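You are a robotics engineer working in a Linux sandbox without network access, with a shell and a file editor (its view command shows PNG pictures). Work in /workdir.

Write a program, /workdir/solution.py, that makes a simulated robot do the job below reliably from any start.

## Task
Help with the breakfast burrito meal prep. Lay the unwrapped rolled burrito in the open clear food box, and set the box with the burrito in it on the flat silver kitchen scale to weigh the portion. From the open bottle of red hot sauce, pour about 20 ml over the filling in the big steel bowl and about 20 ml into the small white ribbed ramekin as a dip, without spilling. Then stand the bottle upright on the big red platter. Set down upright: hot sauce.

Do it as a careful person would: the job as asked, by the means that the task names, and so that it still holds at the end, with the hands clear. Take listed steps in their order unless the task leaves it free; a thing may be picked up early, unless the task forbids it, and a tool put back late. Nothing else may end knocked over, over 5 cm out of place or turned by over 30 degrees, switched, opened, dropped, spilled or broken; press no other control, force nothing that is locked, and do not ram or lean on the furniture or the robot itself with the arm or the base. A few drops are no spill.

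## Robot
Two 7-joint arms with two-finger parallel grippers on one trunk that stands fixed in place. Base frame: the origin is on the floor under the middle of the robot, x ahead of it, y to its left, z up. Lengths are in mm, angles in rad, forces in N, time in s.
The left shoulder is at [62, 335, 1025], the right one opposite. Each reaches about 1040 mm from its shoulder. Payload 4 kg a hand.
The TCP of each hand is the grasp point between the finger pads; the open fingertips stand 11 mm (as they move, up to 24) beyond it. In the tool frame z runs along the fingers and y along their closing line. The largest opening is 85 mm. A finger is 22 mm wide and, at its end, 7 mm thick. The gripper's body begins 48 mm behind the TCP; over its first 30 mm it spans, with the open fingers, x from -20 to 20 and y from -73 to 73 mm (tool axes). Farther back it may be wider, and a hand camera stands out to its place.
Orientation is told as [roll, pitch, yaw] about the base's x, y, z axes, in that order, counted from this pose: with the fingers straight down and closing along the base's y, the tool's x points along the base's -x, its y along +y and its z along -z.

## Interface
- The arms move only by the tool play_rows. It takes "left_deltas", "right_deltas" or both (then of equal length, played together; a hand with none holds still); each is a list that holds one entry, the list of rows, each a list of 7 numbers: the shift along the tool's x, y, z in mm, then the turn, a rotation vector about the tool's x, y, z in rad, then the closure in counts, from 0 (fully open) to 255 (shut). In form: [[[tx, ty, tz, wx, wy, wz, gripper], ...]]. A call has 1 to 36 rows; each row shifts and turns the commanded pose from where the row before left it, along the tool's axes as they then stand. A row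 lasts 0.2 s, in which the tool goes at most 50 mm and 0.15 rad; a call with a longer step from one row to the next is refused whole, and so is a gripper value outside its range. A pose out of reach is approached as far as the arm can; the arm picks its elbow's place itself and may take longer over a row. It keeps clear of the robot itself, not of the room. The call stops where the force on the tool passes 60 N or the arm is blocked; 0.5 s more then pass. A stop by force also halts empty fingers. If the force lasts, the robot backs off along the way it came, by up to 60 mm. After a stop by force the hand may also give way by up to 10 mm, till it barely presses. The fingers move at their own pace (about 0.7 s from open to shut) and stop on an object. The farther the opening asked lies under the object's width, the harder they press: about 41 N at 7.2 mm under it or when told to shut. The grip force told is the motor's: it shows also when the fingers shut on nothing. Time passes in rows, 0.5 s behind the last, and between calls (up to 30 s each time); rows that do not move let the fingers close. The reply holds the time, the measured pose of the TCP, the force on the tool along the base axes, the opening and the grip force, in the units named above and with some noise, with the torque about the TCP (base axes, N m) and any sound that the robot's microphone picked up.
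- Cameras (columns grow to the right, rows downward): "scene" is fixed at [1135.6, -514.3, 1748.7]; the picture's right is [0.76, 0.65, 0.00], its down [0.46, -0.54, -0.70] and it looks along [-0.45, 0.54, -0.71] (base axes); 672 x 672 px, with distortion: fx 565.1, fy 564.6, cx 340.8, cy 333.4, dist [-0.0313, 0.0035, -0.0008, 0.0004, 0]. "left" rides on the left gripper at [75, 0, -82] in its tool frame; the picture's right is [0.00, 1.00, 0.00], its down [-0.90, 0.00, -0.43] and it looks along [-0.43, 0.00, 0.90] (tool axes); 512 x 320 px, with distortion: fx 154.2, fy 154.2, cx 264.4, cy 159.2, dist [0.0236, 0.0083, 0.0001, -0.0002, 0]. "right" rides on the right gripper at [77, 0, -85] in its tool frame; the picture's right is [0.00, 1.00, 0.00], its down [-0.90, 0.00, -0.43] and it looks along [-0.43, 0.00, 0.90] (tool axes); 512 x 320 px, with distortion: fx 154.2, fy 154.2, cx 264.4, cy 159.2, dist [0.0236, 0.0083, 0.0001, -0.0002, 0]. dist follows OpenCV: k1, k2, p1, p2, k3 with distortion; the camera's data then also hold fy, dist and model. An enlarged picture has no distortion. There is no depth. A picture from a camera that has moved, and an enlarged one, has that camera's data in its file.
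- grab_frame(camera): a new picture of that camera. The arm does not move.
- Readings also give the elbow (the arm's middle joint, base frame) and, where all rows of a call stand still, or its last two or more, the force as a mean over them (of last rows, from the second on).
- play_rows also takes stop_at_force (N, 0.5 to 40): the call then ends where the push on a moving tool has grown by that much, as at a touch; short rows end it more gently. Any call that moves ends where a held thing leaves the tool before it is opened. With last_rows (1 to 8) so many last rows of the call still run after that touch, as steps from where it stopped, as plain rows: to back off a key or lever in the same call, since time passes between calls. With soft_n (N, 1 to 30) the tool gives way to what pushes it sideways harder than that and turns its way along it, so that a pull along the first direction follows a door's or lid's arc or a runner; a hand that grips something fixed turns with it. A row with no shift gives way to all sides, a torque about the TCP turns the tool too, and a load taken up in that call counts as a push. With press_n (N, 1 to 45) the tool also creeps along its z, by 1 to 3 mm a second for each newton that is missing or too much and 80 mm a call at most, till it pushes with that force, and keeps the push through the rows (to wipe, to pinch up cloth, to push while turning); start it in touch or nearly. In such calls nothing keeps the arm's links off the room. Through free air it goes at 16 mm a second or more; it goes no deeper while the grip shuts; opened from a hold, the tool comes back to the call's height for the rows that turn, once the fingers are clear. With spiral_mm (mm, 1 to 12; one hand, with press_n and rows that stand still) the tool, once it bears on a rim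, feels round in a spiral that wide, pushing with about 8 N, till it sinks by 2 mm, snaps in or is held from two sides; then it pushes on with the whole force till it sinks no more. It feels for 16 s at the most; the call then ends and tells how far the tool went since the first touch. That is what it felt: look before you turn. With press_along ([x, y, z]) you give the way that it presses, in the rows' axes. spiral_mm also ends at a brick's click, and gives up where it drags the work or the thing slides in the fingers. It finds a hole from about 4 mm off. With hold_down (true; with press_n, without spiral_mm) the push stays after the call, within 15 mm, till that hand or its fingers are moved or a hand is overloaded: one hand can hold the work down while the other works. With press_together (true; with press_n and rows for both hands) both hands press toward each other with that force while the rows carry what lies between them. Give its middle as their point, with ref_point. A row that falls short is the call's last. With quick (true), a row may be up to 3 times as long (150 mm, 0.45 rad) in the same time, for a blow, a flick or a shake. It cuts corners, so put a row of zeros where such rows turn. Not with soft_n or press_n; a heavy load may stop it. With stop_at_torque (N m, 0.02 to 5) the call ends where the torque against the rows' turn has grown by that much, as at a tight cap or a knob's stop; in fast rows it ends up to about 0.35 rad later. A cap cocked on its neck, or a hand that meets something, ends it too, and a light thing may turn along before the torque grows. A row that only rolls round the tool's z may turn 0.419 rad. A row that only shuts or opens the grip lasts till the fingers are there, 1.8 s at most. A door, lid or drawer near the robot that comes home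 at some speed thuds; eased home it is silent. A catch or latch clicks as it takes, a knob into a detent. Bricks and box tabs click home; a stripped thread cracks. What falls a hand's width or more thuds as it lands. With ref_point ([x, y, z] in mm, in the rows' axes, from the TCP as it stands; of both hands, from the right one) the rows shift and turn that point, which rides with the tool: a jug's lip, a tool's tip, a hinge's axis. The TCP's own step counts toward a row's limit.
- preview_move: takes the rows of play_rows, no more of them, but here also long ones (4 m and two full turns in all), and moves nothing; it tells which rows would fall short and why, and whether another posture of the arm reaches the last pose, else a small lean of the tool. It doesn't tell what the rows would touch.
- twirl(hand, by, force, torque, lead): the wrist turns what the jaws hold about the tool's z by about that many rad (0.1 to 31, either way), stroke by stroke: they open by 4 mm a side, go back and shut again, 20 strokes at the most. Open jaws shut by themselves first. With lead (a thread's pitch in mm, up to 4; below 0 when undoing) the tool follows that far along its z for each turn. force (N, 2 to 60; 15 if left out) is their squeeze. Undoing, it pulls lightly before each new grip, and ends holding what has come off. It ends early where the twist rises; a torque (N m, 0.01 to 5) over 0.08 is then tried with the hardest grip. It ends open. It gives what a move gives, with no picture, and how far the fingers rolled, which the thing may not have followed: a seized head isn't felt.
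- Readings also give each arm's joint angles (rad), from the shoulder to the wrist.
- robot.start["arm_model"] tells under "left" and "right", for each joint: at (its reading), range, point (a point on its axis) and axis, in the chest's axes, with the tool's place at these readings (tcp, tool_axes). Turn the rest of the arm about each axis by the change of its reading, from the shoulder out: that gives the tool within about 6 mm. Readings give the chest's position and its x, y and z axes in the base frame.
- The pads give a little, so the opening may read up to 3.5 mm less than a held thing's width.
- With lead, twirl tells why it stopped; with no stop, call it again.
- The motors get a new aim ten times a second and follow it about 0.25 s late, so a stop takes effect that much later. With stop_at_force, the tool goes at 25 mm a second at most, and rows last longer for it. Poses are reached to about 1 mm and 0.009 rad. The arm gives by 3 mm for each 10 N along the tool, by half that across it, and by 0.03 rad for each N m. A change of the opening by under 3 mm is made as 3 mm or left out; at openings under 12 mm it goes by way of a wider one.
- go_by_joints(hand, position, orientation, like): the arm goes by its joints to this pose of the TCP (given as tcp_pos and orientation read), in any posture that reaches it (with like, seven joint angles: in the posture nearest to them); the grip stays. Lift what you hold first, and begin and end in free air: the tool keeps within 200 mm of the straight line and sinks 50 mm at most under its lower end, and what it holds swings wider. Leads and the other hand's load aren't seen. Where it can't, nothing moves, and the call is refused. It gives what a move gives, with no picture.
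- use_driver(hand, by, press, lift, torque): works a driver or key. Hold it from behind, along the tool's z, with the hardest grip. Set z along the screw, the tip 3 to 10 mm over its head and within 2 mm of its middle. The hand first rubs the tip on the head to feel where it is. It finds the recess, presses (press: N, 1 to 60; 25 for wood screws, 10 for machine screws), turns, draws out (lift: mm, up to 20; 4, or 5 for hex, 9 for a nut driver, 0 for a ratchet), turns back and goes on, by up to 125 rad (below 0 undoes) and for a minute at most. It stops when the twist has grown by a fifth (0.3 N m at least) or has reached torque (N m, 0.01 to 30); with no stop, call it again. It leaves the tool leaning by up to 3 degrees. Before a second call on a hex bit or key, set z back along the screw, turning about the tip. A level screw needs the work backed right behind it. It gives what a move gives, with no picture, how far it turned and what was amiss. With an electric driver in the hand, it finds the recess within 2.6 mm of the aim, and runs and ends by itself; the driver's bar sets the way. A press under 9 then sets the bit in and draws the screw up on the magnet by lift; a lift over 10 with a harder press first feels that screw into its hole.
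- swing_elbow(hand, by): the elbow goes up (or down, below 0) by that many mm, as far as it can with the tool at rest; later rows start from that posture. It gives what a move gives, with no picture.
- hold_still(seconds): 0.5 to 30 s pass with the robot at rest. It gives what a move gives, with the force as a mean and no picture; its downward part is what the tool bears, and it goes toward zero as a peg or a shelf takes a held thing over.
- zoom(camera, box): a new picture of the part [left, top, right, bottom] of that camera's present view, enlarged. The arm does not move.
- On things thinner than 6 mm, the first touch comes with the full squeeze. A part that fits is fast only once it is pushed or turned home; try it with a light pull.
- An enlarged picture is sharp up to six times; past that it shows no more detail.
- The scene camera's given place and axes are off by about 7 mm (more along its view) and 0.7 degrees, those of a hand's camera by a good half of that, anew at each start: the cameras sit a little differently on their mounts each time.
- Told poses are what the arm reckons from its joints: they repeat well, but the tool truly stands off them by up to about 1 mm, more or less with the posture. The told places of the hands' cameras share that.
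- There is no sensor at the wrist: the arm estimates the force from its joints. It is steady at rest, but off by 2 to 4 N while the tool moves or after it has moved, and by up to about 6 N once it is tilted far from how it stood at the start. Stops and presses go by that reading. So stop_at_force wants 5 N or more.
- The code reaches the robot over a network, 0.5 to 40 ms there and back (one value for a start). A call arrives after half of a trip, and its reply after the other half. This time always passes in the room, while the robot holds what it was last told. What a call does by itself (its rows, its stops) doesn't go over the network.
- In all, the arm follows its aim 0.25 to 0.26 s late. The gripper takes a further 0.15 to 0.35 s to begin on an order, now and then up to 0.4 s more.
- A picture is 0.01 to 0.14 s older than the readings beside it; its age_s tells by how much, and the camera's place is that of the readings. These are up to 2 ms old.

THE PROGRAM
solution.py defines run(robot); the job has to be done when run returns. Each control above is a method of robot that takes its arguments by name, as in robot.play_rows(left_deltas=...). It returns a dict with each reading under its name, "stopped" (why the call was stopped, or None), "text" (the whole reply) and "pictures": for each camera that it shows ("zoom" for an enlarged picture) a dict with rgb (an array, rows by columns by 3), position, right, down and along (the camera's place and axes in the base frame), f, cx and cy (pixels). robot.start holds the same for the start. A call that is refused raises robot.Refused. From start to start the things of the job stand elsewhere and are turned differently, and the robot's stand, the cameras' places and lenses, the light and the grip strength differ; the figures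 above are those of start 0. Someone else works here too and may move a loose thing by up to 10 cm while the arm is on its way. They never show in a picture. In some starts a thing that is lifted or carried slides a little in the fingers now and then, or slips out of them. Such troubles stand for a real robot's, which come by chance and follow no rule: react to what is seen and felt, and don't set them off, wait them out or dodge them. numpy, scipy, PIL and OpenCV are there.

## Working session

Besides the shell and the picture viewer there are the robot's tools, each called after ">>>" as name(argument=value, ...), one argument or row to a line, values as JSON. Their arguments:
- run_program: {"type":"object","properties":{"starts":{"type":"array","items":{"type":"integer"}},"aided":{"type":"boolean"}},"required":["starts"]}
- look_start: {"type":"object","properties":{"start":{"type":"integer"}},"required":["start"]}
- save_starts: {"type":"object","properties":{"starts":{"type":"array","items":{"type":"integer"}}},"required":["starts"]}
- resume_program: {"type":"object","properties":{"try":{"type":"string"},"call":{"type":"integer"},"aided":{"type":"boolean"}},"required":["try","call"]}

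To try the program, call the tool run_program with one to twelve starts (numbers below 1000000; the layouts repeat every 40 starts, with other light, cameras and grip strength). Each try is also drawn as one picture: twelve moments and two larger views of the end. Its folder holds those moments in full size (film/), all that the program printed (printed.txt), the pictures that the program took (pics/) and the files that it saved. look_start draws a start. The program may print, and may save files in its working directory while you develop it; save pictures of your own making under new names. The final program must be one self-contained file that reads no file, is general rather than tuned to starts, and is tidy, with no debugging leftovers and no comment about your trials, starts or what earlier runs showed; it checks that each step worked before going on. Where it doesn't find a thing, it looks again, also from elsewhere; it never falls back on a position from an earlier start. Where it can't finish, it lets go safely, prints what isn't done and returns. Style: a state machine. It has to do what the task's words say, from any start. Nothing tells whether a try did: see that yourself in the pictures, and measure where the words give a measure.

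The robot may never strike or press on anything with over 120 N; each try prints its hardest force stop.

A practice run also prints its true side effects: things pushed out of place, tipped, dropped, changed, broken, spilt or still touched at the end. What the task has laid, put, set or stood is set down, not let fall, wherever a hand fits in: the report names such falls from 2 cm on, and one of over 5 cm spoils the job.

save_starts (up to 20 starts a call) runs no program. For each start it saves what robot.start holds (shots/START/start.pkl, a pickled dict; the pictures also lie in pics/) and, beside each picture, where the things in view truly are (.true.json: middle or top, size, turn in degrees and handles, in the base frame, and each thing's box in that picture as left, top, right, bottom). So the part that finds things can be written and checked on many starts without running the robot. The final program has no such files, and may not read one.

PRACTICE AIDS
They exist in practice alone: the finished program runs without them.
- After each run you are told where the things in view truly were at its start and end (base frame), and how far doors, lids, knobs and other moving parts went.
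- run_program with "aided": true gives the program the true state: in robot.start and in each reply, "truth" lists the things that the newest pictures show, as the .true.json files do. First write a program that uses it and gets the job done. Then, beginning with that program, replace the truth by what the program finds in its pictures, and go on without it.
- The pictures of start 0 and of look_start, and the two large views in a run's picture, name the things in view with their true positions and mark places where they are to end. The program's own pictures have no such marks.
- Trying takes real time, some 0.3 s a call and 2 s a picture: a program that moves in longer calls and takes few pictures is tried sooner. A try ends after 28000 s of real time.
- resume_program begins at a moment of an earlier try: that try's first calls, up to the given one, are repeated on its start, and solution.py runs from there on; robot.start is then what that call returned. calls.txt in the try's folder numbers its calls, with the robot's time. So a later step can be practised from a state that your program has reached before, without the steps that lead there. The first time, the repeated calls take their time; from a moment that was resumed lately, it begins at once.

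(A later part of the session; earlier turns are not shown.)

```bash
cd /workdir; sed -n 331,620p src/d_job.py
```

```text
        self.arm.glide(pose.moved(UP * 66), pose.moved(UP * 53), step=15)
        if self.arm.feel(pose, force=6) > 10:
            self.arm.glide(pose.moved(UP * 66), step=10)
            raise Trouble("the burrito met something on its way into the box")
        self.layout["burrito"], self.load = box, None
        self.draw_out(pose)
        if not (self.sight("box") and self.burrito_in_box()):
            raise Trouble("the burrito is not seen in the box")
        self.reached.add("boxed")
        return State.CHOOSE

    def draw_out(self, pose):
        """Let the burrito go and leave the box, whose walls catch fingers that open too early."""
        for opening in (44.4, 43.2, 42.0):
            self.arm.grip(opening)
            for rise, width in ((28, 50), (42, 58)):
                self.arm.glide(pose.moved(UP * rise), step=10)
                self.arm.grip(width)
            if self.arm.reading("width") > 54:
                self.arm.glide(pose.moved(UP * 110), step=15)
                return
            self.arm.glide(pose, step=10)
            self.arm.grip(38)
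        self.arm.grip(41.2)
        raise Trouble("the fingers do not come free of the box")

    def weigh_box(self):
        self.layout.pop("burrito", None)
        for _ in range(4):
            place = cheapest(plan_weighing(self.arm, self.layout, self.load), "reach the scale")
            self.carry(self.load.pose_for(place).moved(UP * 30))
            if self.stays("scale"):
                break
        else:
            raise Trouble("the scale does not stay in its place")
        self.layout["burrito"] = place
        self.set_box(place, LOADED_OPENING)
        self.reached.add("weighed")
        return State.CHOOSE

    def take_bottle(self):
        for name in (*self.vessels()[::-1], "bottle"):
            self.locate(name)
        pours = {arm: [min((cost for cost, _ in plan_pour(arm, self.layout, vessel)), default=np.inf)
                       for vessel in self.vessels()] for arm in self.arms}

        def plan(arm):
            later = sum(pours[arm][:1]) + min(6, sum(pours[arm][1:]))
            for cost, grasp in plan_bottle_grasp(arm, self.layout, self.layout["bottle"].p):
                yield cost + later, grasp

        grasp = self.approach("bottle", plan, FULL_OPENING, lambda pose: pose.back(75).moved(UP * 110))
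        source = self.layout["bottle"]
        self.edge_to("bottle", grasp.back(70))
        if not self.stays("bottle", 20):
            raise Trouble("the bottle is no longer before the fingers")
        self.layout["bottle"] = source
        self.close_in("bottle", grasp)
        self.arm.grip(0)
        self.reached.discard("stood")
        self.lift("bottle", 20)
        self.watch_bottle()
        return State.POUR if self.vessels() else State.STAND_BOTTLE

    def bottle_axis(self):
        return self.arm.pose.R @ (self.load.point(1) - self.load.point(0))

    def tilt(self):
        return np.degrees(np.arccos(self.bottle_axis()[2]))

    def watch_bottle(self):
        """See that the bottle still sits well in the fingers; tell how far short of the collar the sauce ends."""
        self.check_hold()
        pose, axis = self.arm.pose, self.bottle_axis()
        collar = pose.at(self.load.point(COLLAR_HEIGHT))
        corners = [collar + up * axis + aside * pose.R[:, 1] for up in (-66, 25) for aside in (-25, 25)]
        neck = Neck(self.hand_view(np.array(corners)), collar, axis)
        if not neck.found:
            raise Trouble("the bottle's neck is not in sight")
        if abs(neck.slide) > 3:
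            self.load = self.load.slid(neck.slide)
        if abs(self.load.grasp.p[2] - self.load.source.p[2] - BOTTLE_GRIP) > 8:
            raise Trouble("the bottle has slid in the fingers")
        return neck.sauce_gap()

    def reach_vessel(self, vessel):
        """Bring the bottle, half tipped, over the vessel; give the way to pour, or None if there is none."""
        for _ in range(4):
            balls, posts = self.load.balls(2 * BOTTLE_RADIUS), self.layout.posts(floor=COUNTER + 12)
            options = [(cost + 2 * count_alike(pour.axes(90), self.unclear, 0.4), pour)
                       for cost, pour in plan_pour(self.arm, self.layout, vessel, self.load)]
            for _, pour in sorted(options, key=itemgetter(0))[:40]:
                way = pour.way(self.arm, self.load, (0, 15, 30, 45, 60, 75, 90, 99))
                lead = route(self.arm, way[0], balls, posts, 14)
                if self.arm.can_follow(lead + way[1:]):
                    break
            else:
                return None
            self.arm.glide(*lead, *way[1:4], step=25, turn=0.08)
            self.watch_bottle()
            if self.stays(vessel, VESSEL_PLAY[vessel]):
                return pour
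            self.arm.glide(*way[2::-1], step=25, turn=0.08)
        raise Trouble(f"the {vessel} does not stay in its place")

    def tip(self, pour, *tilts):
        """Tip the bottle through the tilts; if the call is broken off, go on from where it got to."""
        try:
            self.arm.glide(*pour.way(self.arm, self.load, tilts), step=25, turn=0.07)
        except Refusal:
            low, high = sorted((self.tilt(), tilts[-1]))
            rest = [tilt for tilt in tilts if low <= tilt <= high]
            self.arm.glide(*pour.way(self.arm, self.load, rest), step=25, turn=0.07)

    def gauge(self, pour, asked, steepest):
        """Tip the bottle on from a tilt till the sauce creeps into its neck; give the ml in it, if that is seen."""
        last_gap, last_tilt, step = np.inf, None, (steepest - asked) / 5
        while asked < steepest:
            self.tip(pour, asked)
            gap, tilt = self.watch_bottle(), self.tilt()
            hidden = gap > 52 and tilt > 79
            # Red that comes all at once is something behind the glass.
            sudden = last_gap > 30.5 and gap <= np.interp(last_gap, (30.5, 35), (TONGUE_GAP, 29))
            if hidden or sudden:
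                break
            if gap <= TONGUE_GAP:
                tilt = np.interp(TONGUE_GAP, (max(gap, 12), last_gap), (tilt, last_tilt))
                return np.interp(tilt, TONGUE_TILT, TONGUE_ML)
            last_gap, last_tilt = gap, tilt
            step = min(max(step, 0.9), np.interp(gap, (31, 35, 39, 43, 48), (0.45, 0.7, 1.3, 2.2, 4)))
            asked += step
        return None

    def content(self, pour):
        """The ml in the bottle, or None if it has to be gauged from elsewhere.

        What an earlier pour has left is only a guide, since the bottle may lean differently in the fingers by now.
        """
        self.tip(pour, 60, 72)
        if not self.to_keep:
            return self.gauge(pour, 72, 96)
        left = min(self.to_keep.values())
        expected = tongue_tilt(left) + 72 - self.tilt()
        gauged = self.gauge(pour, expected - 4.5, expected + 3.2)
        if gauged is None:
            return left if len(self.unclear) > 1 else None
        return gauged + np.clip((left - gauged) / 3, -1.5, 1.5)

    def hold_tilt(self, pour, asked, tilt):
        """Tip the bottle on to a measured tilt, the last of it in small steps; hold it till it has stopped running."""
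        for _ in range(14):
            short = tilt - self.tilt()
            if short < 0.22:
                break
            asked += max(0.2, short - 0.9)
            self.tip(pour, asked)
        self.link.wait(9)

    def sauce_has_sunk(self, pour, brim):
        """Whether the sauce, once it has drained from the neck, stays out of it at the tilt that filled it before."""
        for _ in range(3):
            self.tip(pour, 70)
            self.link.wait(3)
            self.tip(pour, brim)
            if self.watch_bottle() > 30:
                return True
        return False

    def sauce_in_ramekin(self):
        points = Grid(self.layout["ramekin"].p + UP * 10, 30, 1.0).points()
        rgb, seen = self.hand_view(points.reshape(-1, 3)).sample(points)
        return (red_map(rgb, 1.0) * seen).sum() > 0.3 * seen.sum()

    def pour(self):
        vessel = self.vessels()[0]
        pour = self.reach_vessel(vessel)
        if pour is None:
            return State.STAND_BOTTLE
        try:
            self.give_portion(pour, vessel)
        finally:
            if self.holding():
                self.tip(pour, *[tilt for tilt in (75, 60, 45, 30, 15) if tilt < self.tilt()], 0)
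        return State.POUR if self.vessels() else State.STAND_BOTTLE

    def give_portion(self, pour, vessel):
        """Pour the vessel's portion, unless the sauce cannot be gauged or the vessel has been moved."""
        if vessel not in self.to_keep:
            content = self.content(pour)
            if content is None:
                self.unclear.append(pour.axes(90))
                return
            self.tip(pour, 72, 60, 45)
            self.watch_bottle()
            if not self.stays(vessel, VESSEL_PLAY[vessel]):
                return
            self.to_keep[vessel], self.unclear = content - PORTION, []
        content = self.to_keep[vessel] + PORTION
        brim = tongue_tilt(content)
        self.tip(pour, 60, 72, brim)
        self.hold_tilt(pour, brim, keeping_tilt(self.to_keep[vessel]))
        left = np.interp(self.tilt(), KEPT_TILT, KEPT_ML)
        if content - left < 0.8 * PORTION:
            raise Trouble(f"the bottle did not tip far enough over the {vessel}")
        if not (self.sauce_in_ramekin() if vessel == "ramekin" else self.sauce_has_sunk(pour, brim)):
            raise Trouble(f"no sauce is seen to have run into the {vessel}")
        print(f"Poured about {content - left:.0f} ml into the {vessel}.")
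        self.to_keep[vessel] = left
        self.reached.add(vessel)

    def stand_bottle(self):
        foot = at_height(self.layout["platter"].p, PLATTER_FLOOR)
        turn = bearing(self.arm.aim.R[:, 2])
        grasp = cheapest(((cost + 0.5 * wrap(bearing(pose.R[:, 2]) - turn) ** 2, pose)
                          for cost, pose in plan_bottle_grasp(self.arm, self.layout, foot)), "reach the platter")
        place = Place(foot, bearing(grasp.R[:, 2]) - bearing(self.load.grasp.R[:, 2]) + self.load.source.yaw)
        self.carry(self.load.pose_for(place).moved(UP * 40))
        self.watch_bottle()
        self.lower(place)
        self.release(Place(foot), FULL_OPENING, lambda pose: [pose.back(75), pose.back(75).moved(UP * 110)])
        if not self.stays("bottle", 40):
            raise Trouble("the bottle does not stand where it was set down")
        self.reached.add("stood")
        return State.CHOOSE

    def inspect(self):
        """See that all is still as it was left."""
        for name in ("bottle", "platter", "scale", "box"):
            self.locate(name)
        facts = {"boxed": self.burrito_in_box(),
                 "weighed": flat_distance(self.layout["box"].p, self.layout["scale"].p) < 45,
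                 "stood": flat_distance(self.layout["bottle"].p, self.layout["platter"].p) < 90}
        self.reached -= {goal for goal, holds in facts.items() if not holds}
        return State.FINISH if all(facts.values()) else State.CHOOSE

    def recover(self):
        """Get the hand empty and clear, so that the step can be begun again."""
        self.let_go()
        return State.CHOOSE

    def let_go(self):
        """Put the load back where it was taken from, or draw away from where it has slipped to."""
        if self.load is None:
            return
        name, place = self.load.name, self.load.source
        if self.holding():
            by_the_neck = name == "bottle" and self.arm.reading("width") < 40
            slack = 95 if by_the_neck else {"box": 25, "burrito": 15, "bottle": 50}[name]
            if flat_distance(self.arm.aim.p, self.load.grasp.p) > 5:
                self.carry(self.load.grasp.moved(UP * (slack + 10)))
            self.lower(place, slack)
            opening = BURRITO_OPENING
        else:
            place = self.layout.settled(name, Place(self.arm.pose.at(self.load.point(0)), place.yaw))
            opening = BURRITO_SIZE[1]
        self.release(place, {"box": LOADED_OPENING, "burrito": opening, "bottle": FULL_OPENING}[name],
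                     lambda pose: [pose.back(75)])
        if name == "box" and "burrito" not in self.layout:
            self.layout["burrito"] = place

    def finish(self):
        try:
            self.let_go()
            self.travel(rest_pose(self.arm))
        except Trouble as trouble:
            print(f"FINISH: {trouble}")
        left = [text for goal, text in GOALS.items() if goal not in self.reached]
        print("Not done: " + "; ".join(left) if left else "The job is done.")


def run(robot):
    Job(robot).run()
```

```bash
cd /workdir; cat src/b_vision.py
```

```text
# ---------------------------------------------------------------------- vision

NECK_GRAIN = 0.25       # mm per sample on the bottle's neck
LEAST_SEEN = 0.6        # a trait of which less is in sight counts for less


def redness(rgb):
    """About 0.7 on sauce and red plastic, near 0 on everything pale."""
    red, green, blue = np.moveaxis(rgb, -1, 0)
    return (red - green - np.abs(green - blue) / 2) / (red + 10)


def ramp(values, low, high):
    return np.clip((values - low) / (high - low), 0, 1)


def edge_map(rgb, grain, faint=0.004):
    """Edges as complex numbers: twice their direction, and a strength up to 1."""
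    level = cv2.GaussianBlur(np.log(rgb + 20), (0, 0), 0.9 / grain)
    dx, dy = (cv2.Sobel(level, -1, *order) / (8 * grain) for order in ((1, 0), (0, 1)))
    xx, xy, yy = (cv2.GaussianBlur(part.mean(axis=2), (0, 0), 1.1) for part in (dx * dx, dx * dy, dy * dy))
    return (xx - yy + 2j * xy) / (xx + yy + faint ** 2)


def bold_edge_map(rgb, grain):
    return edge_map(rgb, grain, faint=0.035)


def glint_map(rgb, grain):
    """Strong edges of any direction, as on the thread of a glass neck."""
    return ramp(np.abs(bold_edge_map(rgb, grain)), 0.1, 0.6)


def busy_map(rgb, grain):
    level = np.log(rgb.mean(axis=2) + 20)
    detail = np.abs(cv2.GaussianBlur(level, (0, 0), 1.5 / grain) - cv2.GaussianBlur(level, (0, 0), 6 / grain))
    return ramp(cv2.GaussianBlur(detail, (0, 0), 3 / grain), 0.015, 0.06)


def red_map(rgb, grain):
    return ramp(redness(rgb), 0.2, 0.4)


def warm_map(rgb, grain):
    red, green, blue = np.moveaxis(rgb, -1, 0)
    return ramp((green - blue) / (green + 10), 0.15, 0.35) * (red > green)


def pale_map(rgb, grain):
    colourless = ramp(rgb.min(axis=2) / (rgb.max(axis=2) + 5), 0.45, 0.65)
    return colourless * ramp(rgb.max(axis=2), 40, 70)


def display_map(rgb, grain):
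    """Greener than what is round it."""
    red, green, blue = np.moveaxis(rgb, -1, 0)
    greenness = np.clip((green - (red + blue) / 2) / (green + 10), -0.05, 0.2)
    return ramp(greenness - cv2.blur(greenness, (int(80 / grain),) * 2), 0.015, 0.045)


def tortilla_map(rgb, grain):
    """Pale, and yellower than what is round it."""
    yellowness = np.clip((rgb[..., 1] - rgb[..., 2]) / (rgb[..., 1] + 10), -0.1, 0.2)
    return pale_map(rgb, grain) * ramp(yellowness - cv2.blur(yellowness, (int(120 / grain),) * 2), 0.005, 0.03)


class Camera:
    """A camera's place and lens."""

    def __init__(self, picture, shift=None):
        self.lens = picture
        self.size = np.array(np.shape(picture["rgb"])[1::-1])
        self.position = np.array(picture["position"], float)
        self.axes = np.array([picture[key] for key in ("right", "down", "along")], float)
        if shift:
            before, after = shift
            self.position = after.at(before.local(self.position))
            self.axes = self.axes @ before.R @ after.R.T

    def project(self, points):
        """The pixels of the points; those out of view come to lie outside the picture."""
        x, y, depth = np.moveaxis((points - self.position) @ self.axes.T, -1, 0)
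        x, y = (np.clip(value / np.maximum(depth, 1e-3), -8, 8) for value in (x, y))
        if self.lens.get("dist") is not None:
            k1, k2, p1, p2, k3 = self.lens["dist"]
            r2 = np.minimum(x * x + y * y, 4)
            gain = 1 + k1 * r2 + k2 * r2 ** 2 + k3 * r2 ** 3
            x, y = (x * gain + 2 * p1 * x * y + p2 * (r2 + 2 * x * x),
                    y * gain + 2 * p2 * x * y + p1 * (r2 + 2 * y * y))
        f = self.lens["f"]
        return np.stack([self.lens["cx"] + f * x, self.lens["cy"] + self.lens.get("fy", f) * y], -1)

    def box_round(self, points):
        """The part of the picture that holds the points: left, top, right, bottom."""
        pixels = self.project(points)
        low = np.clip(pixels.min(axis=0), 0, self.size - 60)
        return [*low, *np.clip(pixels.max(axis=0), low + 60, self.size)]


class View(Camera):
    """A picture with its camera."""

    def __init__(self, picture):
        super().__init__(picture)
        self.rgb = np.asarray(picture["rgb"], np.float32)
        self.seen = np.ones(self.rgb.shape[:2], np.float32)

    def hide(self, points):
        """Mark what lies behind the hull of the points as out of sight."""
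        cv2.fillConvexPoly(self.seen, cv2.convexHull(self.project(points).astype(np.int32)), 0)

    def hide_gripper(self, pose, opening):
        inner = opening / 2 - 2
        parts = [[(13, inner, 25), (13, inner + 13, 25), (17, inner, -22), (17, inner + 24, -18)],
                 [(21, inner, -20), (21, inner + 26, -18), (21, 76, -48), (21, 76, -85), (21, 8, -75)],
                 [(22, 0, -50), (22, 45, -50), (40, 0, -85), (40, 45, -85)]]
        for part, side in product(parts, (1, -1)):
            self.hide(pose.at(np.vstack([np.array(part) * (face, side, 1) for face in (1, -1)])))

    def sample(self, points):
        """The colours at a grid of points, and whether each of them is in sight."""
        pixels = self.project(points).astype(np.float32)
        return (cv2.remap(self.rgb, pixels, None, cv2.INTER_LINEAR, borderMode=cv2.BORDER_REPLICATE),
                cv2.remap(self.seen, pixels, None, cv2.INTER_NEAREST))


class Grid(NamedTuple):
    """A level square of points, with x along the columns and y along the rows."""
    centre: np.ndarray
    cells: int          # from the centre to the edge
    grain: float

    def points(self):
        x, y = np.meshgrid(*[np.arange(-self.cells, self.cells + 1) * self.grain] * 2)
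        return self.centre + np.stack([x, y, 0 * x], -1)


class Flat(NamedTuple):
    """A cue at points on one level of a thing. At weight 1 it must be there, at -1 it must not."""
    cue: object
    weight: float
    height: float
    points: np.ndarray
    normals: np.ndarray = None

    def moved(self, x, y):
        return self._replace(points=self.points + (x, y, 0))

    def reach(self, grain):
        return int(np.linalg.norm(self.points, axis=1).max() / grain) + 2

    def stamps(self, yaw, grain):
        """Correlation kernels: one for the points, two more for an outline's direction."""
        cells, reach = (self.points @ about(UP, yaw).T)[:, :2] / grain, self.reach(grain)
        values = [np.ones(len(cells))]
        if self.normals is not None:
            doubled = 2 * (bearing(self.normals.T) + yaw)
            values += [np.cos(doubled), np.sin(doubled)]
        kernels = np.zeros((len(values), 2 * reach + 1, 2 * reach + 1), np.float32)
        corner = np.floor(cells).astype(int)
        for offset, (kernel, value) in product(product((0, 1), repeat=2), zip(kernels, values)):
            column, row = (corner + offset + reach).T
            np.add.at(kernel, (row, column), value * np.prod(1 - np.abs(cells - corner - offset), axis=1))
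        return kernels / len(cells)

    def shares(self, view, grid, yaws):
        """How much of the cue shows, for the thing at each yaw and each cell of the grid."""
        border, split = self.reach(grid.grain), 3 if grid.grain > 2 else 1
        size = 2 * (grid.cells + border) + 1
        plane = Grid(grid.centre + UP * self.height, size * split // 2, grid.grain / split)
        rgb, seen = view.sample(plane.points())
        cue = self.cue(rgb, plane.grain) * seen
        seen, *maps = (cv2.resize(part.astype(np.float32), (size, size), interpolation=cv2.INTER_AREA)
                       for part in ([seen, cue] if self.normals is None else [seen, cue.real, cue.imag]))
        for yaw in yaws:
            kernels = self.stamps(yaw, grid.grain)
            share = sum(cv2.filter2D(part, -1, kernel) for part, kernel in zip(maps, kernels[-len(maps):]))
            share /= np.maximum(LEAST_SEEN, cv2.filter2D(seen, -1, kernels[0]))
            yield share[border:-border, border:-border]


class Facing(NamedTuple):
    """A cue along a curve on a round thing, told as: toward the camera, to the side, up."""
    cue: object
    weight: float
    curve: np.ndarray

    def shares(self, view, grid, yaws):
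        feet = grid.points()
        toward = (view.position - feet) * (1, 1, 0)
        toward /= np.linalg.norm(toward, axis=-1, keepdims=True) + 1e-9
        axes = np.stack([toward, np.cross(UP, toward), 0 * toward + UP], -2)
        pixels = view.project(feet[:, :, None] + self.curve @ axes)
        column, row = np.moveaxis(np.clip(pixels + 1.5, 0, view.size + 1).astype(int), -1, 0)
        seen, values = (np.pad(part, 1)[row, column] for part in (view.seen, self.cue(view.rgb, 1.0)))
        if np.iscomplexobj(values):
            values = -(values * np.exp(-2j * bearing(np.gradient(pixels, axis=2).T).T)).real
        yield (values * seen).mean(axis=2) / np.maximum(LEAST_SEEN, seen.mean(axis=2))


def outline(weight, height, size, corner):
    return Flat(edge_map, weight, height, *oblong(size, corner, 1.0))


def circle(weight, height, radius):
    return outline(weight, height, (2 * radius, 2 * radius), radius)


def patch(cue, weight, height, size, corner, depth=np.inf):
    """An oblong, or the band of that depth inside its edge."""
    insets = np.arange(0, min(depth, min(size) / 2 - 1), 1.5)
    rings = [oblong(np.array(size) - 2 * inset, max(corner - inset, 0.1), 1.5)[0] for inset in insets]
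    return Flat(cue, weight, height, np.vstack(rings))


def disc(cue, weight, height, outer, inner=0):
    return patch(cue, weight, height, (2 * outer, 2 * outer), outer, outer - inner)


def arcs(cue, weight, heights, radius, span):
    """The near part of rings round an upright thing, to span degrees on either side."""
    angles = rad(np.linspace(-span, span, 9 if len(heights) == 1 else 5))
    return Facing(cue, weight, np.array([radius * heading(a) + UP * z for z in heights for a in angles]))


def flank(weight, low, high, aside):
    return Facing(bold_edge_map, weight, np.array([[0, aside, z] for z in np.linspace(low, high, 7)]))


class Model(NamedTuple):
    shape: list         # traits that fix where the thing is
    marks: list         # further traits that tell it from other things
    period: float       # the turn after which it looks the same; 0 if it is round
    enough: float       # the least score that counts as a find


MODELS = {
    "platter": Model([disc(red_map, 1.0, 20, 190), disc(red_map, -0.8, 24, 225, 200)], [], 0, 0.5),
    "bowl": Model([disc(warm_map, 1.0, FILLING - COUNTER, 100), circle(0.7, BOWL_RIM - COUNTER, BOWL_RADIUS - 3)],
                  [disc(busy_map, 1.0, FILLING - COUNTER, 100)], 0, 0.45),
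    "scale": Model([outline(1.0, 17, SCALE_SIZE, 18), patch(pale_map, 0.7, 18, (200, 150), 10),
                    patch(display_map, 0.3, 18, (20, 54), 3).moved(-84, 0)],
                   [patch(display_map, 0.7, 18, (20, 54), 3).moved(-84, 0),
                    patch(busy_map, -0.9, 18, (110, 130), 10)], 2 * np.pi, 0.42),
    "ramekin": Model([circle(1.0, RAMEKIN_HEIGHT - 2, RAMEKIN_RADIUS), circle(0.9, RAMEKIN_HEIGHT - 2, 38),
                      disc(pale_map, 1.0, RAMEKIN_HEIGHT, 44, 38)], [], 0, 0.5),
    "box": Model([outline(1.0, BOX_HEIGHT - 2, (159, 87), 22), outline(0.6, 2, BOX_FLOOR, 14)],
                 [patch(pale_map, 1.0, 30, (140, 70), 14), patch(busy_map, -0.9, 30, (140, 70), 14)], np.pi, 0.4),
    "burrito": Model([patch(tortilla_map, 1.0, 24, (96, 40), 14), patch(tortilla_map, -0.8, 20, (135, 80), 30, 10),
                      outline(0.7, 22, BURRITO_SIZE, 16)], [patch(red_map, 0.6, 20, (140, 85), 30, 12)], np.pi, 0.4),
    "bottle": Model([arcs(red_map, 0.9, (12, 28, 44), BOTTLE_RADIUS, 55),
                     arcs(bold_edge_map, 0.4, (2,), BOTTLE_RADIUS - 1, 60),
                     flank(0.6, 10, 85, BOTTLE_RADIUS), flank(0.6, 10, 85, -BOTTLE_RADIUS),
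                     arcs(red_map, 0.6, (COLLAR_HEIGHT,), COLLAR_RADIUS, 75),
                     arcs(bold_edge_map, 0.5, (COLLAR_HEIGHT - 3,), COLLAR_RADIUS, 75),
                     arcs(glint_map, 0.9, (173, 177, 181), 11, 60),
                     arcs(bold_edge_map, 0.5, (BOTTLE_HEIGHT - 1,), 10, 160)], [], 0, 0.05),
}


def scores(view, traits, grid, yaws):
    """How well the traits fit at each yaw and each cell of the grid."""
    total = np.ones((len(yaws), 2 * grid.cells + 1, 2 * grid.cells + 1), np.float32)
    for trait in traits:
        for layer, share in zip(total, trait.shares(view, grid, yaws)):
            layer *= 1 - max(trait.weight, 0) + trait.weight * np.clip(share, 0, 1)
    return total


def peak(total, grid, yaws):
    layer, row, column = np.unravel_index(total.argmax(), total.shape)
    return float(total.max()), Place(grid.points()[row, column], yaws[layer])


def candidates(view, name, grid, allowed, count=3):
    """The places on the grid that look most like the thing, as (score, place)."""
    model, points = MODELS[name], grid.points()
    yaws = np.arange(0, model.period, rad(6)) if model.period else [0.0]
    total = scores(view, model.shape + model.marks, grid, yaws) * allowed(points)
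    found = []
    for _ in range(count):
        found.append(peak(total, grid, yaws))
        total *= np.linalg.norm(points - found[-1][1].p, axis=-1) > 90
    return found


def ranked(finds):
    """The distinct places among the candidates of several views, first those that more views agree on."""
    def support(find):
        near = ([score for score, place in view if flat_distance(place.p, find[1].p) < 45] for view in finds)
        return find[0] + sum(max(group, default=0) for group in near)

    places = []
    for _, place in sorted(chain(*finds), key=support, reverse=True):
        if all(flat_distance(place.p, other.p) >= 45 for other in places):
            places.append(place)
    return places


def fit(view, name, guess, radius):
    """The best fit of the thing's shape near a guess, as (score, place); in doubt, the nearer one."""
    model, score, place = MODELS[name], 0.0, guess
    for reach, grain, turns in ((radius, 3.0, range(-90, 90, 5)), (6, 1.0, range(-4, 5))):
        grid, turns = Grid(place.p, int(reach / grain), grain), np.array(turns if model.period else [0])
        far = ramp(np.linalg.norm(grid.points() - place.p, axis=-1), 9, 24) + ramp(np.abs(turns), 8, 20)[:, None, None]
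        yaws = place.yaw + rad(turns)
        score, place = peak(scores(view, model.shape, grid, yaws) * (1 - far / 7), grid, yaws)
    return score, place


def mount_error(view, pose):
    """How far a hand camera sits off its told place, in tool axes, by the pale sides of the open finger pads."""
    top, inner, outer, root = 11.0, 43.6, 49.6, -26.0
    run = np.arange(root + 2, 0, 2)
    edges = ([(inner, z, 1, 0) for z in run] + [(outer, z, -1, 0) for z in run]
             + [(y, root, 0, 1) for y in np.linspace(inner + 1, outer - 1, 8)])
    pairs = [[pose.at((top, side * (y + step * dy), z + step * dz)) for y, z, dy, dz in edges for side in (1, -1)]
             for step in (0.7, -0.7)]
    best = np.zeros(3)
    for step, count in ((1.2, 14), (0.3, 4)):
        errors = best + step * np.array(list(product(range(-count, count + 1), repeat=3)))
        pale, dark = (view.sample(points - errors[:, None] @ pose.R.T)[0].sum(axis=2) + 10 for points in pairs)
        contrast = np.tanh(2 * np.log(pale / dark)).mean(axis=1)
        best = errors[contrast.argmax()]
    return best if contrast.max() > 0.5 else np.zeros(3)


def spoon_bearing(view, bowl):
    """The direction in which the dark handle of the spoon crosses the bowl's rim."""
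    angles, radii = np.meshgrid(rad(np.arange(0, 360, 2)), np.arange(125, 185, 5), indexing="ij")
    grid = np.stack([radii * np.cos(angles), radii * np.sin(angles), spoon_height(radii) - 12 - bowl.p[2]], -1)
    rgb, seen = view.sample(bowl.p + grid)
    darkness = ((1 - ramp(rgb.max(axis=2) / np.median(rgb.max(axis=2)), 0.4, 0.9)) * seen).mean(axis=1)
    return angles[np.argmax(sum(np.roll(darkness, k) for k in range(-2, 3))), 0]


def spoon_height(radius):
    return BOWL_RIM + (SPOON_TOP - BOWL_RIM) * (radius - 110) / (SPOON_REACH - 110)


class Neck:
    """The neck of the bottle in the hand, seen from the side."""

    def __init__(self, view, collar, axis):
        self.view, self.axis = view, axis
        self.across = np.cross(collar - view.position, axis)
        self.across /= -np.copysign(np.linalg.norm(self.across), self.across[2])     # downward
        facing = np.cross(self.across, axis)
        facing *= np.sign(facing @ (view.position - collar))
        angles, heights = rad(np.arange(-50, 51, 4))[:, None], np.arange(-45, 24, NECK_GRAIN)
        arc = COLLAR_RADIUS * (np.sin(angles) * self.across + np.cos(angles) * facing)
        profile = self.red(collar + heights[:, None, None] * axis + arc).mean(axis=1)
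        lags = np.abs(np.arange(-9, 9.1, NECK_GRAIN))
        inside, outside = lags < 2.4, lags > 5
        band = np.convolve(profile, inside / inside.sum() - outside / outside.sum(), "same")
        best = np.argmax(band - np.abs(heights) / 150)
        self.found, self.slide = band[best] > 0.3, heights[best]
        self.collar = collar + self.slide * axis

    def red(self, points, least=0.33):
        rgb, seen = self.view.sample(points)
        return ((redness(cv2.GaussianBlur(rgb, (0, 0), 1)) > least) * seen).astype(np.uint8)

    def sauce_gap(self):
        """How far short of the collar the sauce along the lower side of the tipped bottle ends."""
        depths, offsets = np.arange(10, 60, NECK_GRAIN), np.arange(1.5, 25, NECK_GRAIN)
        glass = offsets < np.interp(depths, (30, 64), (11, BOTTLE_RADIUS))[:, None]
        least = np.interp(depths, (35, 41), (0.33, 0.23))[:, None]      # the shoulder's sheen makes the sauce paler
        red = self.red(self.collar - depths[:, None, None] * self.axis + offsets[:, None] * self.across, least) * glass
        _, labels = cv2.connectedComponents(red)
        sauce = np.isin(labels, np.setdiff1d(labels[depths > 52], 0))
        return depths[sauce.sum(axis=1) * NECK_GRAIN > 0.7].min(initial=depths[-1])
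```

```bash
cd /workdir/dev; cat wd.py lean.py; python wd.py 035; cat aid.py w.py
```

```text
from ev import *
ims=[];lab=[]
for r in runs(sys.argv[1]):
    D={d['what']:d['rgb'] for d in pickle.load(open(r+'/log.pkl','rb')) if d['tag']=='disp'}
    for k in ('b0','b1','r1'): ims.append(np.vstack([np.zeros((18,160,3)),D.get(k,np.zeros((80,160,3)))])); lab.append(os.path.basename(r)[4:]+' '+k)
save(mont(ims,6,None,lab),'m')
import re,glob,sys,numpy as np
for r in sorted(glob.glob('/workdir/runs/0[23]*/log.txt')):
    if int(r.split('/')[-2][:3])<int(sys.argv[1]): continue
    out=[];d=[];g=[]
    for l in open(r):
        m=re.match(r'   neck t\S+ tilt (\S+) True slide \S+ gap (\S+) .* tilt (\d+)',l)
        if m and float(m[1])>40: d.append(int(m[3])-float(m[1])); g.append(float(m[2]))
        if l.startswith('TAKE_BOTTLE'): out.append('|'); d=[]
        if l.startswith('POUR t'): d=[]; g=[]
        if l.startswith('GAUGE'):
            w=l.split(); out.append('%s %s a%s off %+.2f(%d)'%(w[1][0],w[2],w[4],np.mean(d) if d else 9,len(d))+(' gaps %s'%g if w[2]=='None' else ''))
        m=re.match(r'   held (\S+) for (\S+) keep (\S+)',l)
        if m: out.append('[%+.2f k%s]'%(float(m[1])-float(m[2]),m[3]))
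    print(r.split('/')[-2],' '.join(out).replace('| |','|').replace('| |','|'))


# ===== development harness: truth beside vision, logging =====
import pickle, time, builtins
LOGF=open('log.txt','w')
def print(*a):
    builtins.print(*a,file=LOGF,flush=True); t=str(a[0])
    if not t.startswith('   ') and ' real ' not in t : builtins.print(*[str(x)[:150] for x in a])
MOST_TROUBLES=8
np.set_printoptions(precision=1,suppress=True,linewidth=170)
TN={'platter':'red platter','bowl':'steel mixing bowl','scale':'kitchen scale','ramekin':'ramekin','box':'food box','burrito':'rolled burrito','bottle':'hot sauce bottle'}
LOG=[]; TRUTH={}; JOB=[None]
def absorb(r):
    for t in r.get('truth') or []:
        TRUTH[t['name']+('_top' if 'top' in t else '')]=t
def true_place(n):
    k=TN[n]; a=rad(TRUTH['steel mixing bowl']['yaw']-180)
    if n=='platter':
        t=TRUTH['red platter_top']; return Place(at_height(np.array(t['top'])+20*heading(rad(t['yaw']-90)),910.))
    if n=='scale':
        t=TRUTH['kitchen scale pan_top']; y=rad(t['yaw']+90); return Place(at_height(np.array(t['top'])-18*heading(y),910.),y)
    t=TRUTH[k]
    if n=='burrito':
        c=np.array(t['corners']); e=[c[1]-c[0]+c[2]-c[3],c[2]-c[1]+c[3]-c[0]]; e=max(e,key=np.linalg.norm)
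        return Place(at_height(t['centre'],t['centre'][2]-18),bearing(e))
    return Place(at_height(t['centre'],t['foot_top_z'][0]),{'bowl':a+rad(-158),'box':rad(t['yaw'])}.get(n,0.))
def keep(pic,tag,**k):
    j=JOB[0]; d=dict(pic)
    if tag!='survey': d['position']=np.array(d['position'])+j.arm.pose.R@j.mount_errors[j.arm]
    d['corr']=1; d.update(tag=tag,truth=dict(TRUTH),read={a:b for a,b in j.link.readings.items() if a not in('pictures','text','arm_model','truth')},side=j.arm.side,load=j.load and j.load.name,**k); LOG.append(d)
_act=Link.act
def act(self,control,**a):
    s=_act(self,control,**a); absorb(self.readings); r=self.readings
    if s or 'sound' in r['text'] or 'heard' in r['text']:
        h=JOB[0].arm; print('   stop t%.1f'%r['time'],(s or '')[:400],[l for l in r['text'].split('\n') if 'sound' in l or 'heard' in l],'off aim',h.pose.p-h.aim.p,'F',h.reading('contact_force'),'w',h.reading('width'))
    if control=='go_by_joints': print('   joints t%.1f'%r['time'],a['hand'],np.array(a['position']))
    return s
Link.act=act
LAST=[None]
def picture(self,camera,box=None):
    r=self.robot.grab_frame(camera=camera) if box is None else self.robot.zoom(camera=camera,box=[int(e) for e in box])
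    absorb(r); LAST[0]=r['pictures'][camera if box is None else 'zoom']; return LAST[0]
Link.picture=picture
def err(n,pl):
    t=true_place(n); per=MODELS[n].period or (2*np.pi if n=='bowl' else 0)
    return pl.p-t.p,(np.degrees(wrap(pl.yaw-t.yaw,per)) if per else 0)
USE_TRUTH=False
_fit=fit; FIT=[None]
def fit(*a):
    FIT[0]=_fit(*a); return FIT[0]
_sight=Job.sight
def sight(self,name,guess=None,radius=120):
    g=guess or self.layout[name]; ok=_sight(self,name,guess,radius); keep(LAST[0],'sight',name=name,guess=(g.p,g.yaw))
    sc,pl=FIT[0]
    if not TRUTH: print('   sight t%.1f %s %s score %.2f'%(self.link.readings['time'],name,ok,sc),pl.p,'%.1f'%np.degrees(pl.yaw)); return ok
    if ok: pl=self.layout[name]
    e,y=err(name,pl); print('   sight t%.1f %s %s score %.2f err'%(self.link.readings['time'],name,ok,sc),e,'%.1f'%y)
    if USE_TRUTH:
        t=self.layout.settled(name,true_place(name)); per=MODELS[name].period
        self.layout[name]=Place(t.p,g.yaw+wrap(t.yaw-g.yaw,np.pi) if per else t.yaw); return True
    return ok
Job.sight=sight
_nl=Job.note_leads
def note_leads(self,name,views):
    if name=='bowl':
        for v in views: keep({**v.lens,'position':v.position,'seen':v.seen.astype(np.uint8)},'survey')
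    if USE_TRUTH: self.leads[name]=[self.layout.settled(name,true_place(name))]; return
    CAND.clear(); _nl(self,name,views); b,o=(sum(s for s,p in CAND if flat_distance(p.p,l.p)<45) for l in self.leads[name][:2])
    print('   lead',name,'%.2f/%.2f'%(b,o),*(err(name,self.leads[name][0]) if TRUTH else [self.leads[name][0].p]))
CAND=[]; _cand=candidates
def candidates(*a):
    f=_cand(*a); CAND.extend(f); return f
Job.note_leads=note_leads
_Neck=Neck
def Neck(view,collar,axis):
    n=_Neck(view,collar,axis); j=JOB[0]; keep(LAST[0],'neck',guess=collar,axis=axis); p=j.arm.pose; t=TRUTH.get('hot sauce bottle')
    print('   neck t%.1f tilt %.2f'%(j.link.readings['time'],j.tilt()),n.found,'slide %.1f gap %.1f'%(n.slide,n.sauce_gap()),'w',j.arm.reading('width'),('true %s tilt %s'%(p.local(np.array(t['centre'])+axis*74.5),t['tilt']) if t else ''))
    return n
def wrap_state(nm):
    f=getattr(Job,nm)
    def g(self):
        print('%s t%.1f real %.0f'%(nm.upper(),self.link.readings['time'],time.time()-T0),self.arm.side,np.round(self.arm.reading('joint angles'),2).tolist()); return f(self)
    setattr(Job,nm,g)
for s_ in State:
    if s_ is not State.CHOOSE: wrap_state(s_.name.lower())
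T0=time.time()
def run(robot):
    absorb(robot.start); JOB[0]=j=Job(robot)
    try: j.run()
    finally: pickle.dump(LOG,open('log.pkl','wb'))


_gauge=Job.gauge
def gauge(self,pour,*a):
    g=_gauge(self,pour,*a); print('GAUGE',self.vessels()[0],g and round(g,1),'aside %.0f'%np.degrees(pour.aside),self.arm.side,'az %.0f z %.0f'%(np.degrees(pour.azimuth),pour.spot[2])); return g
Job.gauge=gauge
_ht=Job.hold_tilt; SEQ=[]; _tip=Job.tip
def tip(self,pour,*t):
    _tip(self,pour,*t); SEQ.append((t[-1],self.tilt()))
Job.tip=tip
def hold_tilt(self,pour,asked,tilt):
    SEQ[:]=[(asked,self.tilt())]; _ht(self,pour,asked,tilt); print('   creep',' '.join('%.2f>%.2f'%(a-tilt,b-tilt) for a,b in SEQ),'end %.2f'%(self.tilt()-tilt)); print('   held %.2f for %.2f keep %.1f'%(self.tilt(),tilt,min(self.to_keep.values())),pour.spot-self.layout[self.vessels()[0]].p); keep(self.link.picture(self.arm.side),'held')
Job.hold_tilt=hold_tilt
_sr=Job.sauce_in_ramekin
def sauce_in_ramekin(self):
    r=_sr(self); keep(LAST[0],'puddle',place=self.layout['ramekin'].p); print('   puddle',r); return r
Job.sauce_in_ramekin=sauce_in_ramekin


# ===== weighing harness =====
def read_display(j,tag):
    j.link.wait(1); j.locate('scale'); s=j.layout['scale']
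    v=j.hand_view(s.at([[x,y,18] for x in(-110,-60) for y in(-45,45)])); x,y=np.meshgrid(np.arange(40,-40,-.5),np.arange(-64,-104,-.5))
    rgb,_=v.sample(s.at(np.stack([y,x,0*x+18],-1))); LOG.append(dict(tag='disp',rgb=rgb,what=tag))
def bottle_to(j,base):
    keepv=j.reached; j.reached=keepv|{'bowl','ramekin'}
    for k in range(4):
        try:
            j.take_bottle()
            foot=j.layout.pan() if isinstance(base,str) else base
            grasp=cheapest(plan_bottle_grasp(j.arm,j.layout,foot),'reach')
            place=Place(foot,bearing(grasp.R[:,2])-bearing(j.load.grasp.R[:,2])+j.load.source.yaw)
            j.carry(j.load.pose_for(place).moved(UP*40)); j.watch_bottle(); j.lower(place)
            j.release(Place(foot),FULL_OPENING,lambda pose:[pose.back(75),pose.back(75).moved(UP*110)]); break
        except Trouble as t: print('harness',t); j.let_go()
    j.reached=keepv
def ramekin_to(j,foot):
    for k in range(3):
        try:
            j.locate('ramekin'); j.use(j.arms[0]); a=j.arm; ram=j.layout['ramekin'].p; az=a.azimuth_of(ram)
            for pt in (55,48,42,36,30,25):
                R=tool_axes(az,rad(pt)); g=Pose(ram+heading(az+np.pi/2)*41+UP*35,R)
                if a.stretch(g.moved(UP*90))<715: break
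            a.set_opening(42); a.set_opening(42); j.travel(g.moved(UP*70)); a.glide(g,step=15); a.grip(0); a.glide(g.moved(UP*60),step=10)
            t=g.moved(foot-ram); a.glide(Pose(at_height(t.p,g.p[2]+60),R),step=20); a.feel(t.moved(-UP),step=4); a.grip(42); a.glide(t.moved(UP*90)); j.layout['ramekin']=Place(foot); return
        except Trouble as t: print('harness',t); a.grip(42); a.glide(a.aim.moved(UP*90))
_settled=Layout.settled
Layout.settled=lambda s,n,p:_settled(s,'box' if n=='ramekin' else n,p)
def run(robot):
    absorb(robot.start); JOB[0]=j=Job(robot)
    try:
        j.survey(); j.locate('scale'); j.locate('bottle'); home=j.layout['bottle'].p
        bottle_to(j,'scale'); read_display(j,'b0')
        j.reached={'boxed','weighed'}; j.inspect=lambda:State.FINISH; j.survey=lambda:State.CHOOSE; j.finish=lambda:print('reached',j.reached)
        j.run()
        bottle_to(j,'scale'); read_display(j,'b1'); bottle_to(j,at_height(j.layout['platter'].p,PLATTER_FLOOR))
        ramekin_to(j,j.layout.pan()); read_display(j,'r1')
    except Trouble as t: print('harness end',t)
    finally: pickle.dump(LOG,open('log.pkl','wb'))
```

```bash
cd /workdir; for d in runs/035_*; do echo "== $d"; head -c 1200 $d/printed.txt | cut -c1-160 | head -14; done
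```

```text
== runs/035_start0
harness the right arm stopped: stopped in row 5 (right hand): the held thing left the tool; the commanded pose is now the measured one
GAUGE bowl None aside -90 right az 10 z 1095
GAUGE bowl 62.2 aside 90 right az 12 z 1095
Poured about 19 ml into the bowl.
GAUGE ramekin None aside -90 right az 42 z 1030
POUR: the ramekin is no longer in sight
POUR: the ramekin is no longer in sight
POUR: the ramekin is no longer in sight
POUR: the ramekin is no longer in sight
POUR: the right arm stopped: stopped in row 5 (right hand): the held thing left the tool; the commanded pose is now the measured one
RECOVER: something is under the bottle
RECOVER: something is under the bottle
RECOVER: something is under the bottle
RECOVER: something is under the bottle
== runs/035_start1
GAUGE bowl 67.8 aside -90 left az -13 z 1095
Poured about 21 ml into the bowl.
POUR: the left arm stopped: stopped in row 2 (left hand): the arm was blocked (forearm on something outside); the commanded pose is now the measured o
TAKE_BOTTLE: the bottle has slid in the fingers
POUR: the left arm stopped: stopped in row 1 (left hand): the arm was blocked (forearm on something outside); the commanded pose is now the measured o
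POUR: the left arm stopped: stopped in row 1 (left hand): the arm was blocked (forearm on something outside); the commanded pose is now the measured o
POUR: the left arm fell short of its aim
POUR: the left arm stopped: stopped in row 1 (left hand): the arm was blocked; the commanded pose is now the measured one
RECOVER: the left arm stopped: stopped in row 2 (left hand): the arm was blocked (forearm on something outside); the commanded pose is now the measure
RECOVER: the left arm stopped: stopped in row 1 (left hand): the arm was blocked (forearm on something outside); the commanded pose is now the measure
POUR: the left arm stopped: stopped in row 1 (left hand): the arm was blocked (forearm on something outside); the commanded pose is now the measured o
reac
== runs/035_start14
GAUGE bowl 74.5 aside -90 left az 8 z 1095
POUR: the left arm fell short of its aim
Poured about 20 ml into the bowl.
POUR: the left arm stopped: stopped in row 6 (left hand): the arm was blocked (forearm on something outside); the commanded pose is now the measured o
POUR: the left arm stopped: stopped in row 1 (left hand): the arm was blocked (forearm on something outside); the commanded pose is now the measured o
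TAKE_BOTTLE: the bottle has slid in the fingers
GAUGE ramekin None aside -90 left az 29 z 1030
GAUGE ramekin 42.7 aside -90 left az 59 z 1030
Poured about 20 ml into the ramekin.
reached {'boxed', 'weighed', 'bowl', 'ramekin', 'stood'}
harness the bottle has slid in the fingers
== runs/035_start16
GAUGE bowl None aside 90 left az -38 z 1095
GAUGE bowl 67.4 aside -90 left az -16 z 1095
Poured about 18 ml into the bowl.
GAUGE ramekin None aside -90 left az -18 z 1030
GAUGE ramekin None aside 90 left az -23 z 1030
POUR: the bottle has slid in the fingers
GAUGE ramekin 45.9 aside -90 left az 12 z 1030
Poured about 21 ml into the ramekin.
STAND_BOTTLE: the bottle has slid in the fingers
reached {'bowl', 'ramekin', 'boxed', 'weighed', 'stood'}
== runs/035_start2000
GAUGE bowl 75.7 aside 90 right az 12 z 1095
Poured about 19 ml into the bowl.
GAUGE ramekin 54.1 aside -90 right az 41 z 1030
Poured about 22 ml into the ramekin.
reached {'ramekin', 'bowl', 'weighed', 'boxed', 'stood'}
== runs/035_start2002
harness the left arm stopped: stopped in row 5 (left hand): the held thing left the tool; the commanded pose is now the measured one
TAKE_BOTTLE: the bottle has slid in the fingers
GAUGE bowl 71.3 aside 90 right az -39 z 1095
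Poured about 18 ml into the bowl.
GAUGE ramekin 51.5 aside -90 right az -19 z 1030
Poured about 19 ml into the ramekin.
reached {'bowl', 'stood', 'ramekin', 'weighed', 'boxed'}
harness the bottle has slid in the fingers
harness the bottle has slid in the fingers
harness the bottle has slid in the fingers
harness the left arm fell short of its aim
harness end the left arm fell short of its aim
== runs/035_start22
POUR: the bottle has slid in the fingers
GAUGE bowl 70.4 aside 90 left az -42 z 1095
Poured about 18 ml into the bowl.
GAUGE ramekin None aside -90 left az -2 z 1030
POUR: the bottle has slid in the fingers
GAUGE ramekin 51.7 aside 90 left az -22 z 1030
Poured about 21 ml into the ramekin.
reached {'weighed', 'boxed', 'ramekin', 'stood', 'bowl'}
== runs/035_start25
GAUGE bowl 78.7 aside -90 left az -13 z 1095
Poured about 20 ml into the bowl.
POUR: the left arm stopped: stopped in row 1 (left hand): the arm was blocked (forearm on something outside); the commanded pose is now the measured o
TAKE_BOTTLE: the bottle has slid in the fingers
POUR: the left arm stopped: stopped in row 2 (left hand): the arm was blocked (forearm on something outside); the commanded pose is now the measured o
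POUR: the left arm stopped: stopped in row 1 (left hand): the arm was blocked (forearm on something outside); the commanded pose is now the measured o
POUR: the left arm stopped: stopped in row 1 (left hand): the arm was blocked (forearm on something outside); the commanded pose is now the measured o
POUR: the left arm stopped: stopped in row 1 (left hand): the arm was blocked (forearm on something outside); the commanded pose is now the measured o
POUR: the left arm stopped: stopped in row 1 (left hand): the arm was blocked (forearm on something outside); the commanded pose is now the measured o
POUR: the left arm stopped: stopped in row 1 (left hand): the arm was blocked (forearm on something outside); the commanded pose is now the measured o
RECOVER: the lef
== runs/035_start27
GAUGE bowl 66.5 aside -90 left az -10 z 1095
Poured about 21 ml into the bowl.
POUR: the left arm stopped: stopped in row 1 (left hand): the arm was blocked (forearm on something outside); the commanded pose is now the measured o
POUR: the left arm stopped: stopped in row 6 (left hand): the arm was blocked (forearm on something outside); the commanded pose is now the measured o
POUR: the left arm stopped: stopped in row 1 (left hand): the arm was blocked (forearm on something outside); the commanded pose is now the measured o
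GAUGE ramekin None aside -90 left az -8 z 1030
GAUGE ramekin None aside -90 left az 22 z 1030
GAUGE ramekin 47.2 aside 90 left az -28 z 1030
Poured about 22 ml into the ramekin.
reached {'boxed', 'weighed', 'stood', 'ramekin', 'bowl'}
== runs/035_start37
GAUGE bowl 60.8 aside -90 left az -13 z 1095
Poured about 21 ml into the bowl.
GAUGE ramekin None aside -90 left az -2 z 1030
POUR: the left arm fell short of its aim
POUR: the ramekin is no longer in sight
POUR: the ramekin is no longer in sight
POUR: the ramekin is no longer in sight
GAUGE ramekin 38.9 aside 90 left az -37 z 1050
POUR: the ramekin is no longer in sight
POUR: the ramekin is no longer in sight
GAUGE ramekin None aside 90 left az -37 z 1050
GAUGE ramekin None aside -90 left az -32 z 1050
Poured about 20 ml into the ramekin.
STAND_BOTTLE: the left arm fell short of its aim
== runs/035_start39
harness the bottle has slid in the fingers
GAUGE bowl 68.0 aside 90 right az -39 z 1095
Poured about 18 ml into the bowl.
POUR: the ramekin is no longer in sight
GAUGE ramekin 50.0 aside -90 right az -16 z 1030
Poured about 20 ml into the ramekin.
reached {'weighed', 'boxed', 'stood', 'bowl', 'ramekin'}
harness the left arm fell short of its aim
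harness end the left arm fell short of its aim
== runs/035_start4
GAUGE bowl None aside -90 right az 24 z 1095
GAUGE bowl 64.4 aside 90 right az -3 z 1095
Poured about 19 ml into the bowl.
GAUGE ramekin None aside -90 right az 35 z 1030
GAUGE ramekin None aside -90 right az 35 z 1030
GAUGE ramekin None aside -90 right az 35 z 1030
Poured about 19 ml into the ramekin.
reached {'ramekin', 'bowl', 'weighed', 'stood', 'boxed'}
```

```bash
cd /workdir; grep -l forearm runs/*/printed.txt runs/*/log.txt 2>/dev/null | sort | tr '\n' ' '; echo; grep -n -B8 -A3 -m1 forearm runs/035_start1/log.txt | cut -c1-260; ls runs/035_start1 runs/029_start3002; head -c 1500 runs/029_start3002/calls.txt
```

```text
runs/035_start1/log.txt runs/035_start1/printed.txt runs/035_start14/log.txt runs/035_start14/printed.txt runs/035_start25/log.txt runs/035_start25/printed.txt runs/035_start27/log.txt runs/035_start27/printed.txt 
47-   held 91.95 for 91.86 keep 47.8 [-30.5  68.5 185. ]
48-   neck t199.0 tilt 87.93 True slide -1.8 gap 42.2 w 43.9 true [ 82.    0.6 -24.9] tilt 88
49-Poured about 21 ml into the bowl.
50-POUR t204.4 real 1551 left [0.34, 0.87, 0.07, 0.91, -2.37, -0.08, 2.31]
51-   neck t209.6 tilt 45.21 True slide -1.2 gap 51.8 w 43.9 true [ 81.3   0.2 -25.4] tilt 45
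52-   sight t209.6 ramekin True score 0.78 err [ 5. -1.  0.] 0.0
53-   neck t213.8 tilt 86.84 True slide -2.5 gap 43.8 w 43.9 true [ 81.2   0.4 -24.8] tilt 87
54-   neck t214.5 tilt 88.18 True slide -2.2 gap 41.8 w 43.9 true [ 81.5   1.1 -24.7] tilt 88
55:   stop t215.5 stopped in row 1 (left hand): the arm was blocked (forearm on something outside); the commanded pose is now the measured one [] off aim [-2.8 -8.7 33.3] F [-0.7, -5.1, 13.6] w 43.9
56-   stop t216.2 stopped in row 2 (left hand): the arm was blocked (forearm on something outside); the commanded pose is now the measured one [] off aim [ -1.9  -8.4 -25.9] F [0.4, -3.3, 0.2] w 43.9
57-POUR: the left arm stopped: stopped in row 2 (left hand): the arm was blocked (forearm on something outside); the commanded pose is now the measured one
58-RECOVER t216.2 real 1682 left [0.73, 1.72, 1.89, 1.56, -3.06, 0.84, 2.7]
runs/029_start3002:
calls.txt
film
film.png
pics
printed.txt
solution.py

runs/035_start1:
calls.txt
film
film.png
log.pkl
log.txt
pics
printed.txt
solution.py
1 0.1 s grab_frame
2 0.1 s grab_frame
3 1.1 s grab_frame
4 2.8 s preview_move
5 10.3 s go_by_joints
6 10.3 s preview_move
7 18.4 s go_by_joints
8 18.4 s zoom
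9 18.5 s preview_move
10 23.4 s play_rows
11 23.4 s zoom
12 53.4 s preview_move
13 57.8 s play_rows
14 57.8 s zoom
15 58.5 s preview_move
16 60.2 s play_rows
17 60.2 s zoom
18 60.6 s preview_move
19 64.9 s play_rows
20 64.9 s zoom
21 65.8 s preview_move
22 68.3 s play_rows
23 68.3 s zoom
24 71.5 s play_rows
25 74.4 s play_rows
26 75.7 s play_rows
27 77.4 s play_rows
28 82.9 s play_rows
29 84.4 s play_rows
30 86.5 s play_rows
31 87.8 s play_rows
32 89.9 s play_rows
33 89.9 s zoom
34 90.8 s preview_move
35 92.9 s play_rows
36 92.9 s zoom
37 93.8 s preview_move
38 95.7 s play_rows
39 95.7 s zoom
40 96.4 s preview_move
41 101.2 s play_rows
42 101.2 s zoom
43 103.3 s play_rows
44 106.1 s play_rows
45 107.4 s play_rows
46 108.5 s play_rows
47 110.2 s play_rows
48 116.5 s play_rows
49 116.5 s zoom
50 118.8 s play_rows
51 121.9 s play_rows
52 123.0 s play_rows
53 124.5 s play_rows
54 125.4 s play_rows
55 126.7 s play_rows
56 127.8 s play_rows
57 129.7 s play_rows
58 129.7 s zoom
59 130.5 s zoom
60 131.0 s preview_move
61 134.2 s play_rows
62 134.2 s zoom
63 135.8 s preview_move
64 138.5 s play_rows
65 138.5 s zoom
66 139.1 s zoom
67 139.4 s preview_move
68 141.9 s play_rows
69 141.9 s zoom
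70 144.0 s play_rows
71 146.9 s play_rows
72 148.2 s play_rows
73 149.9 s play_rows
74 154.0 s play_rows
75 154.0 s zoom
76 156.5 s play_rows
```

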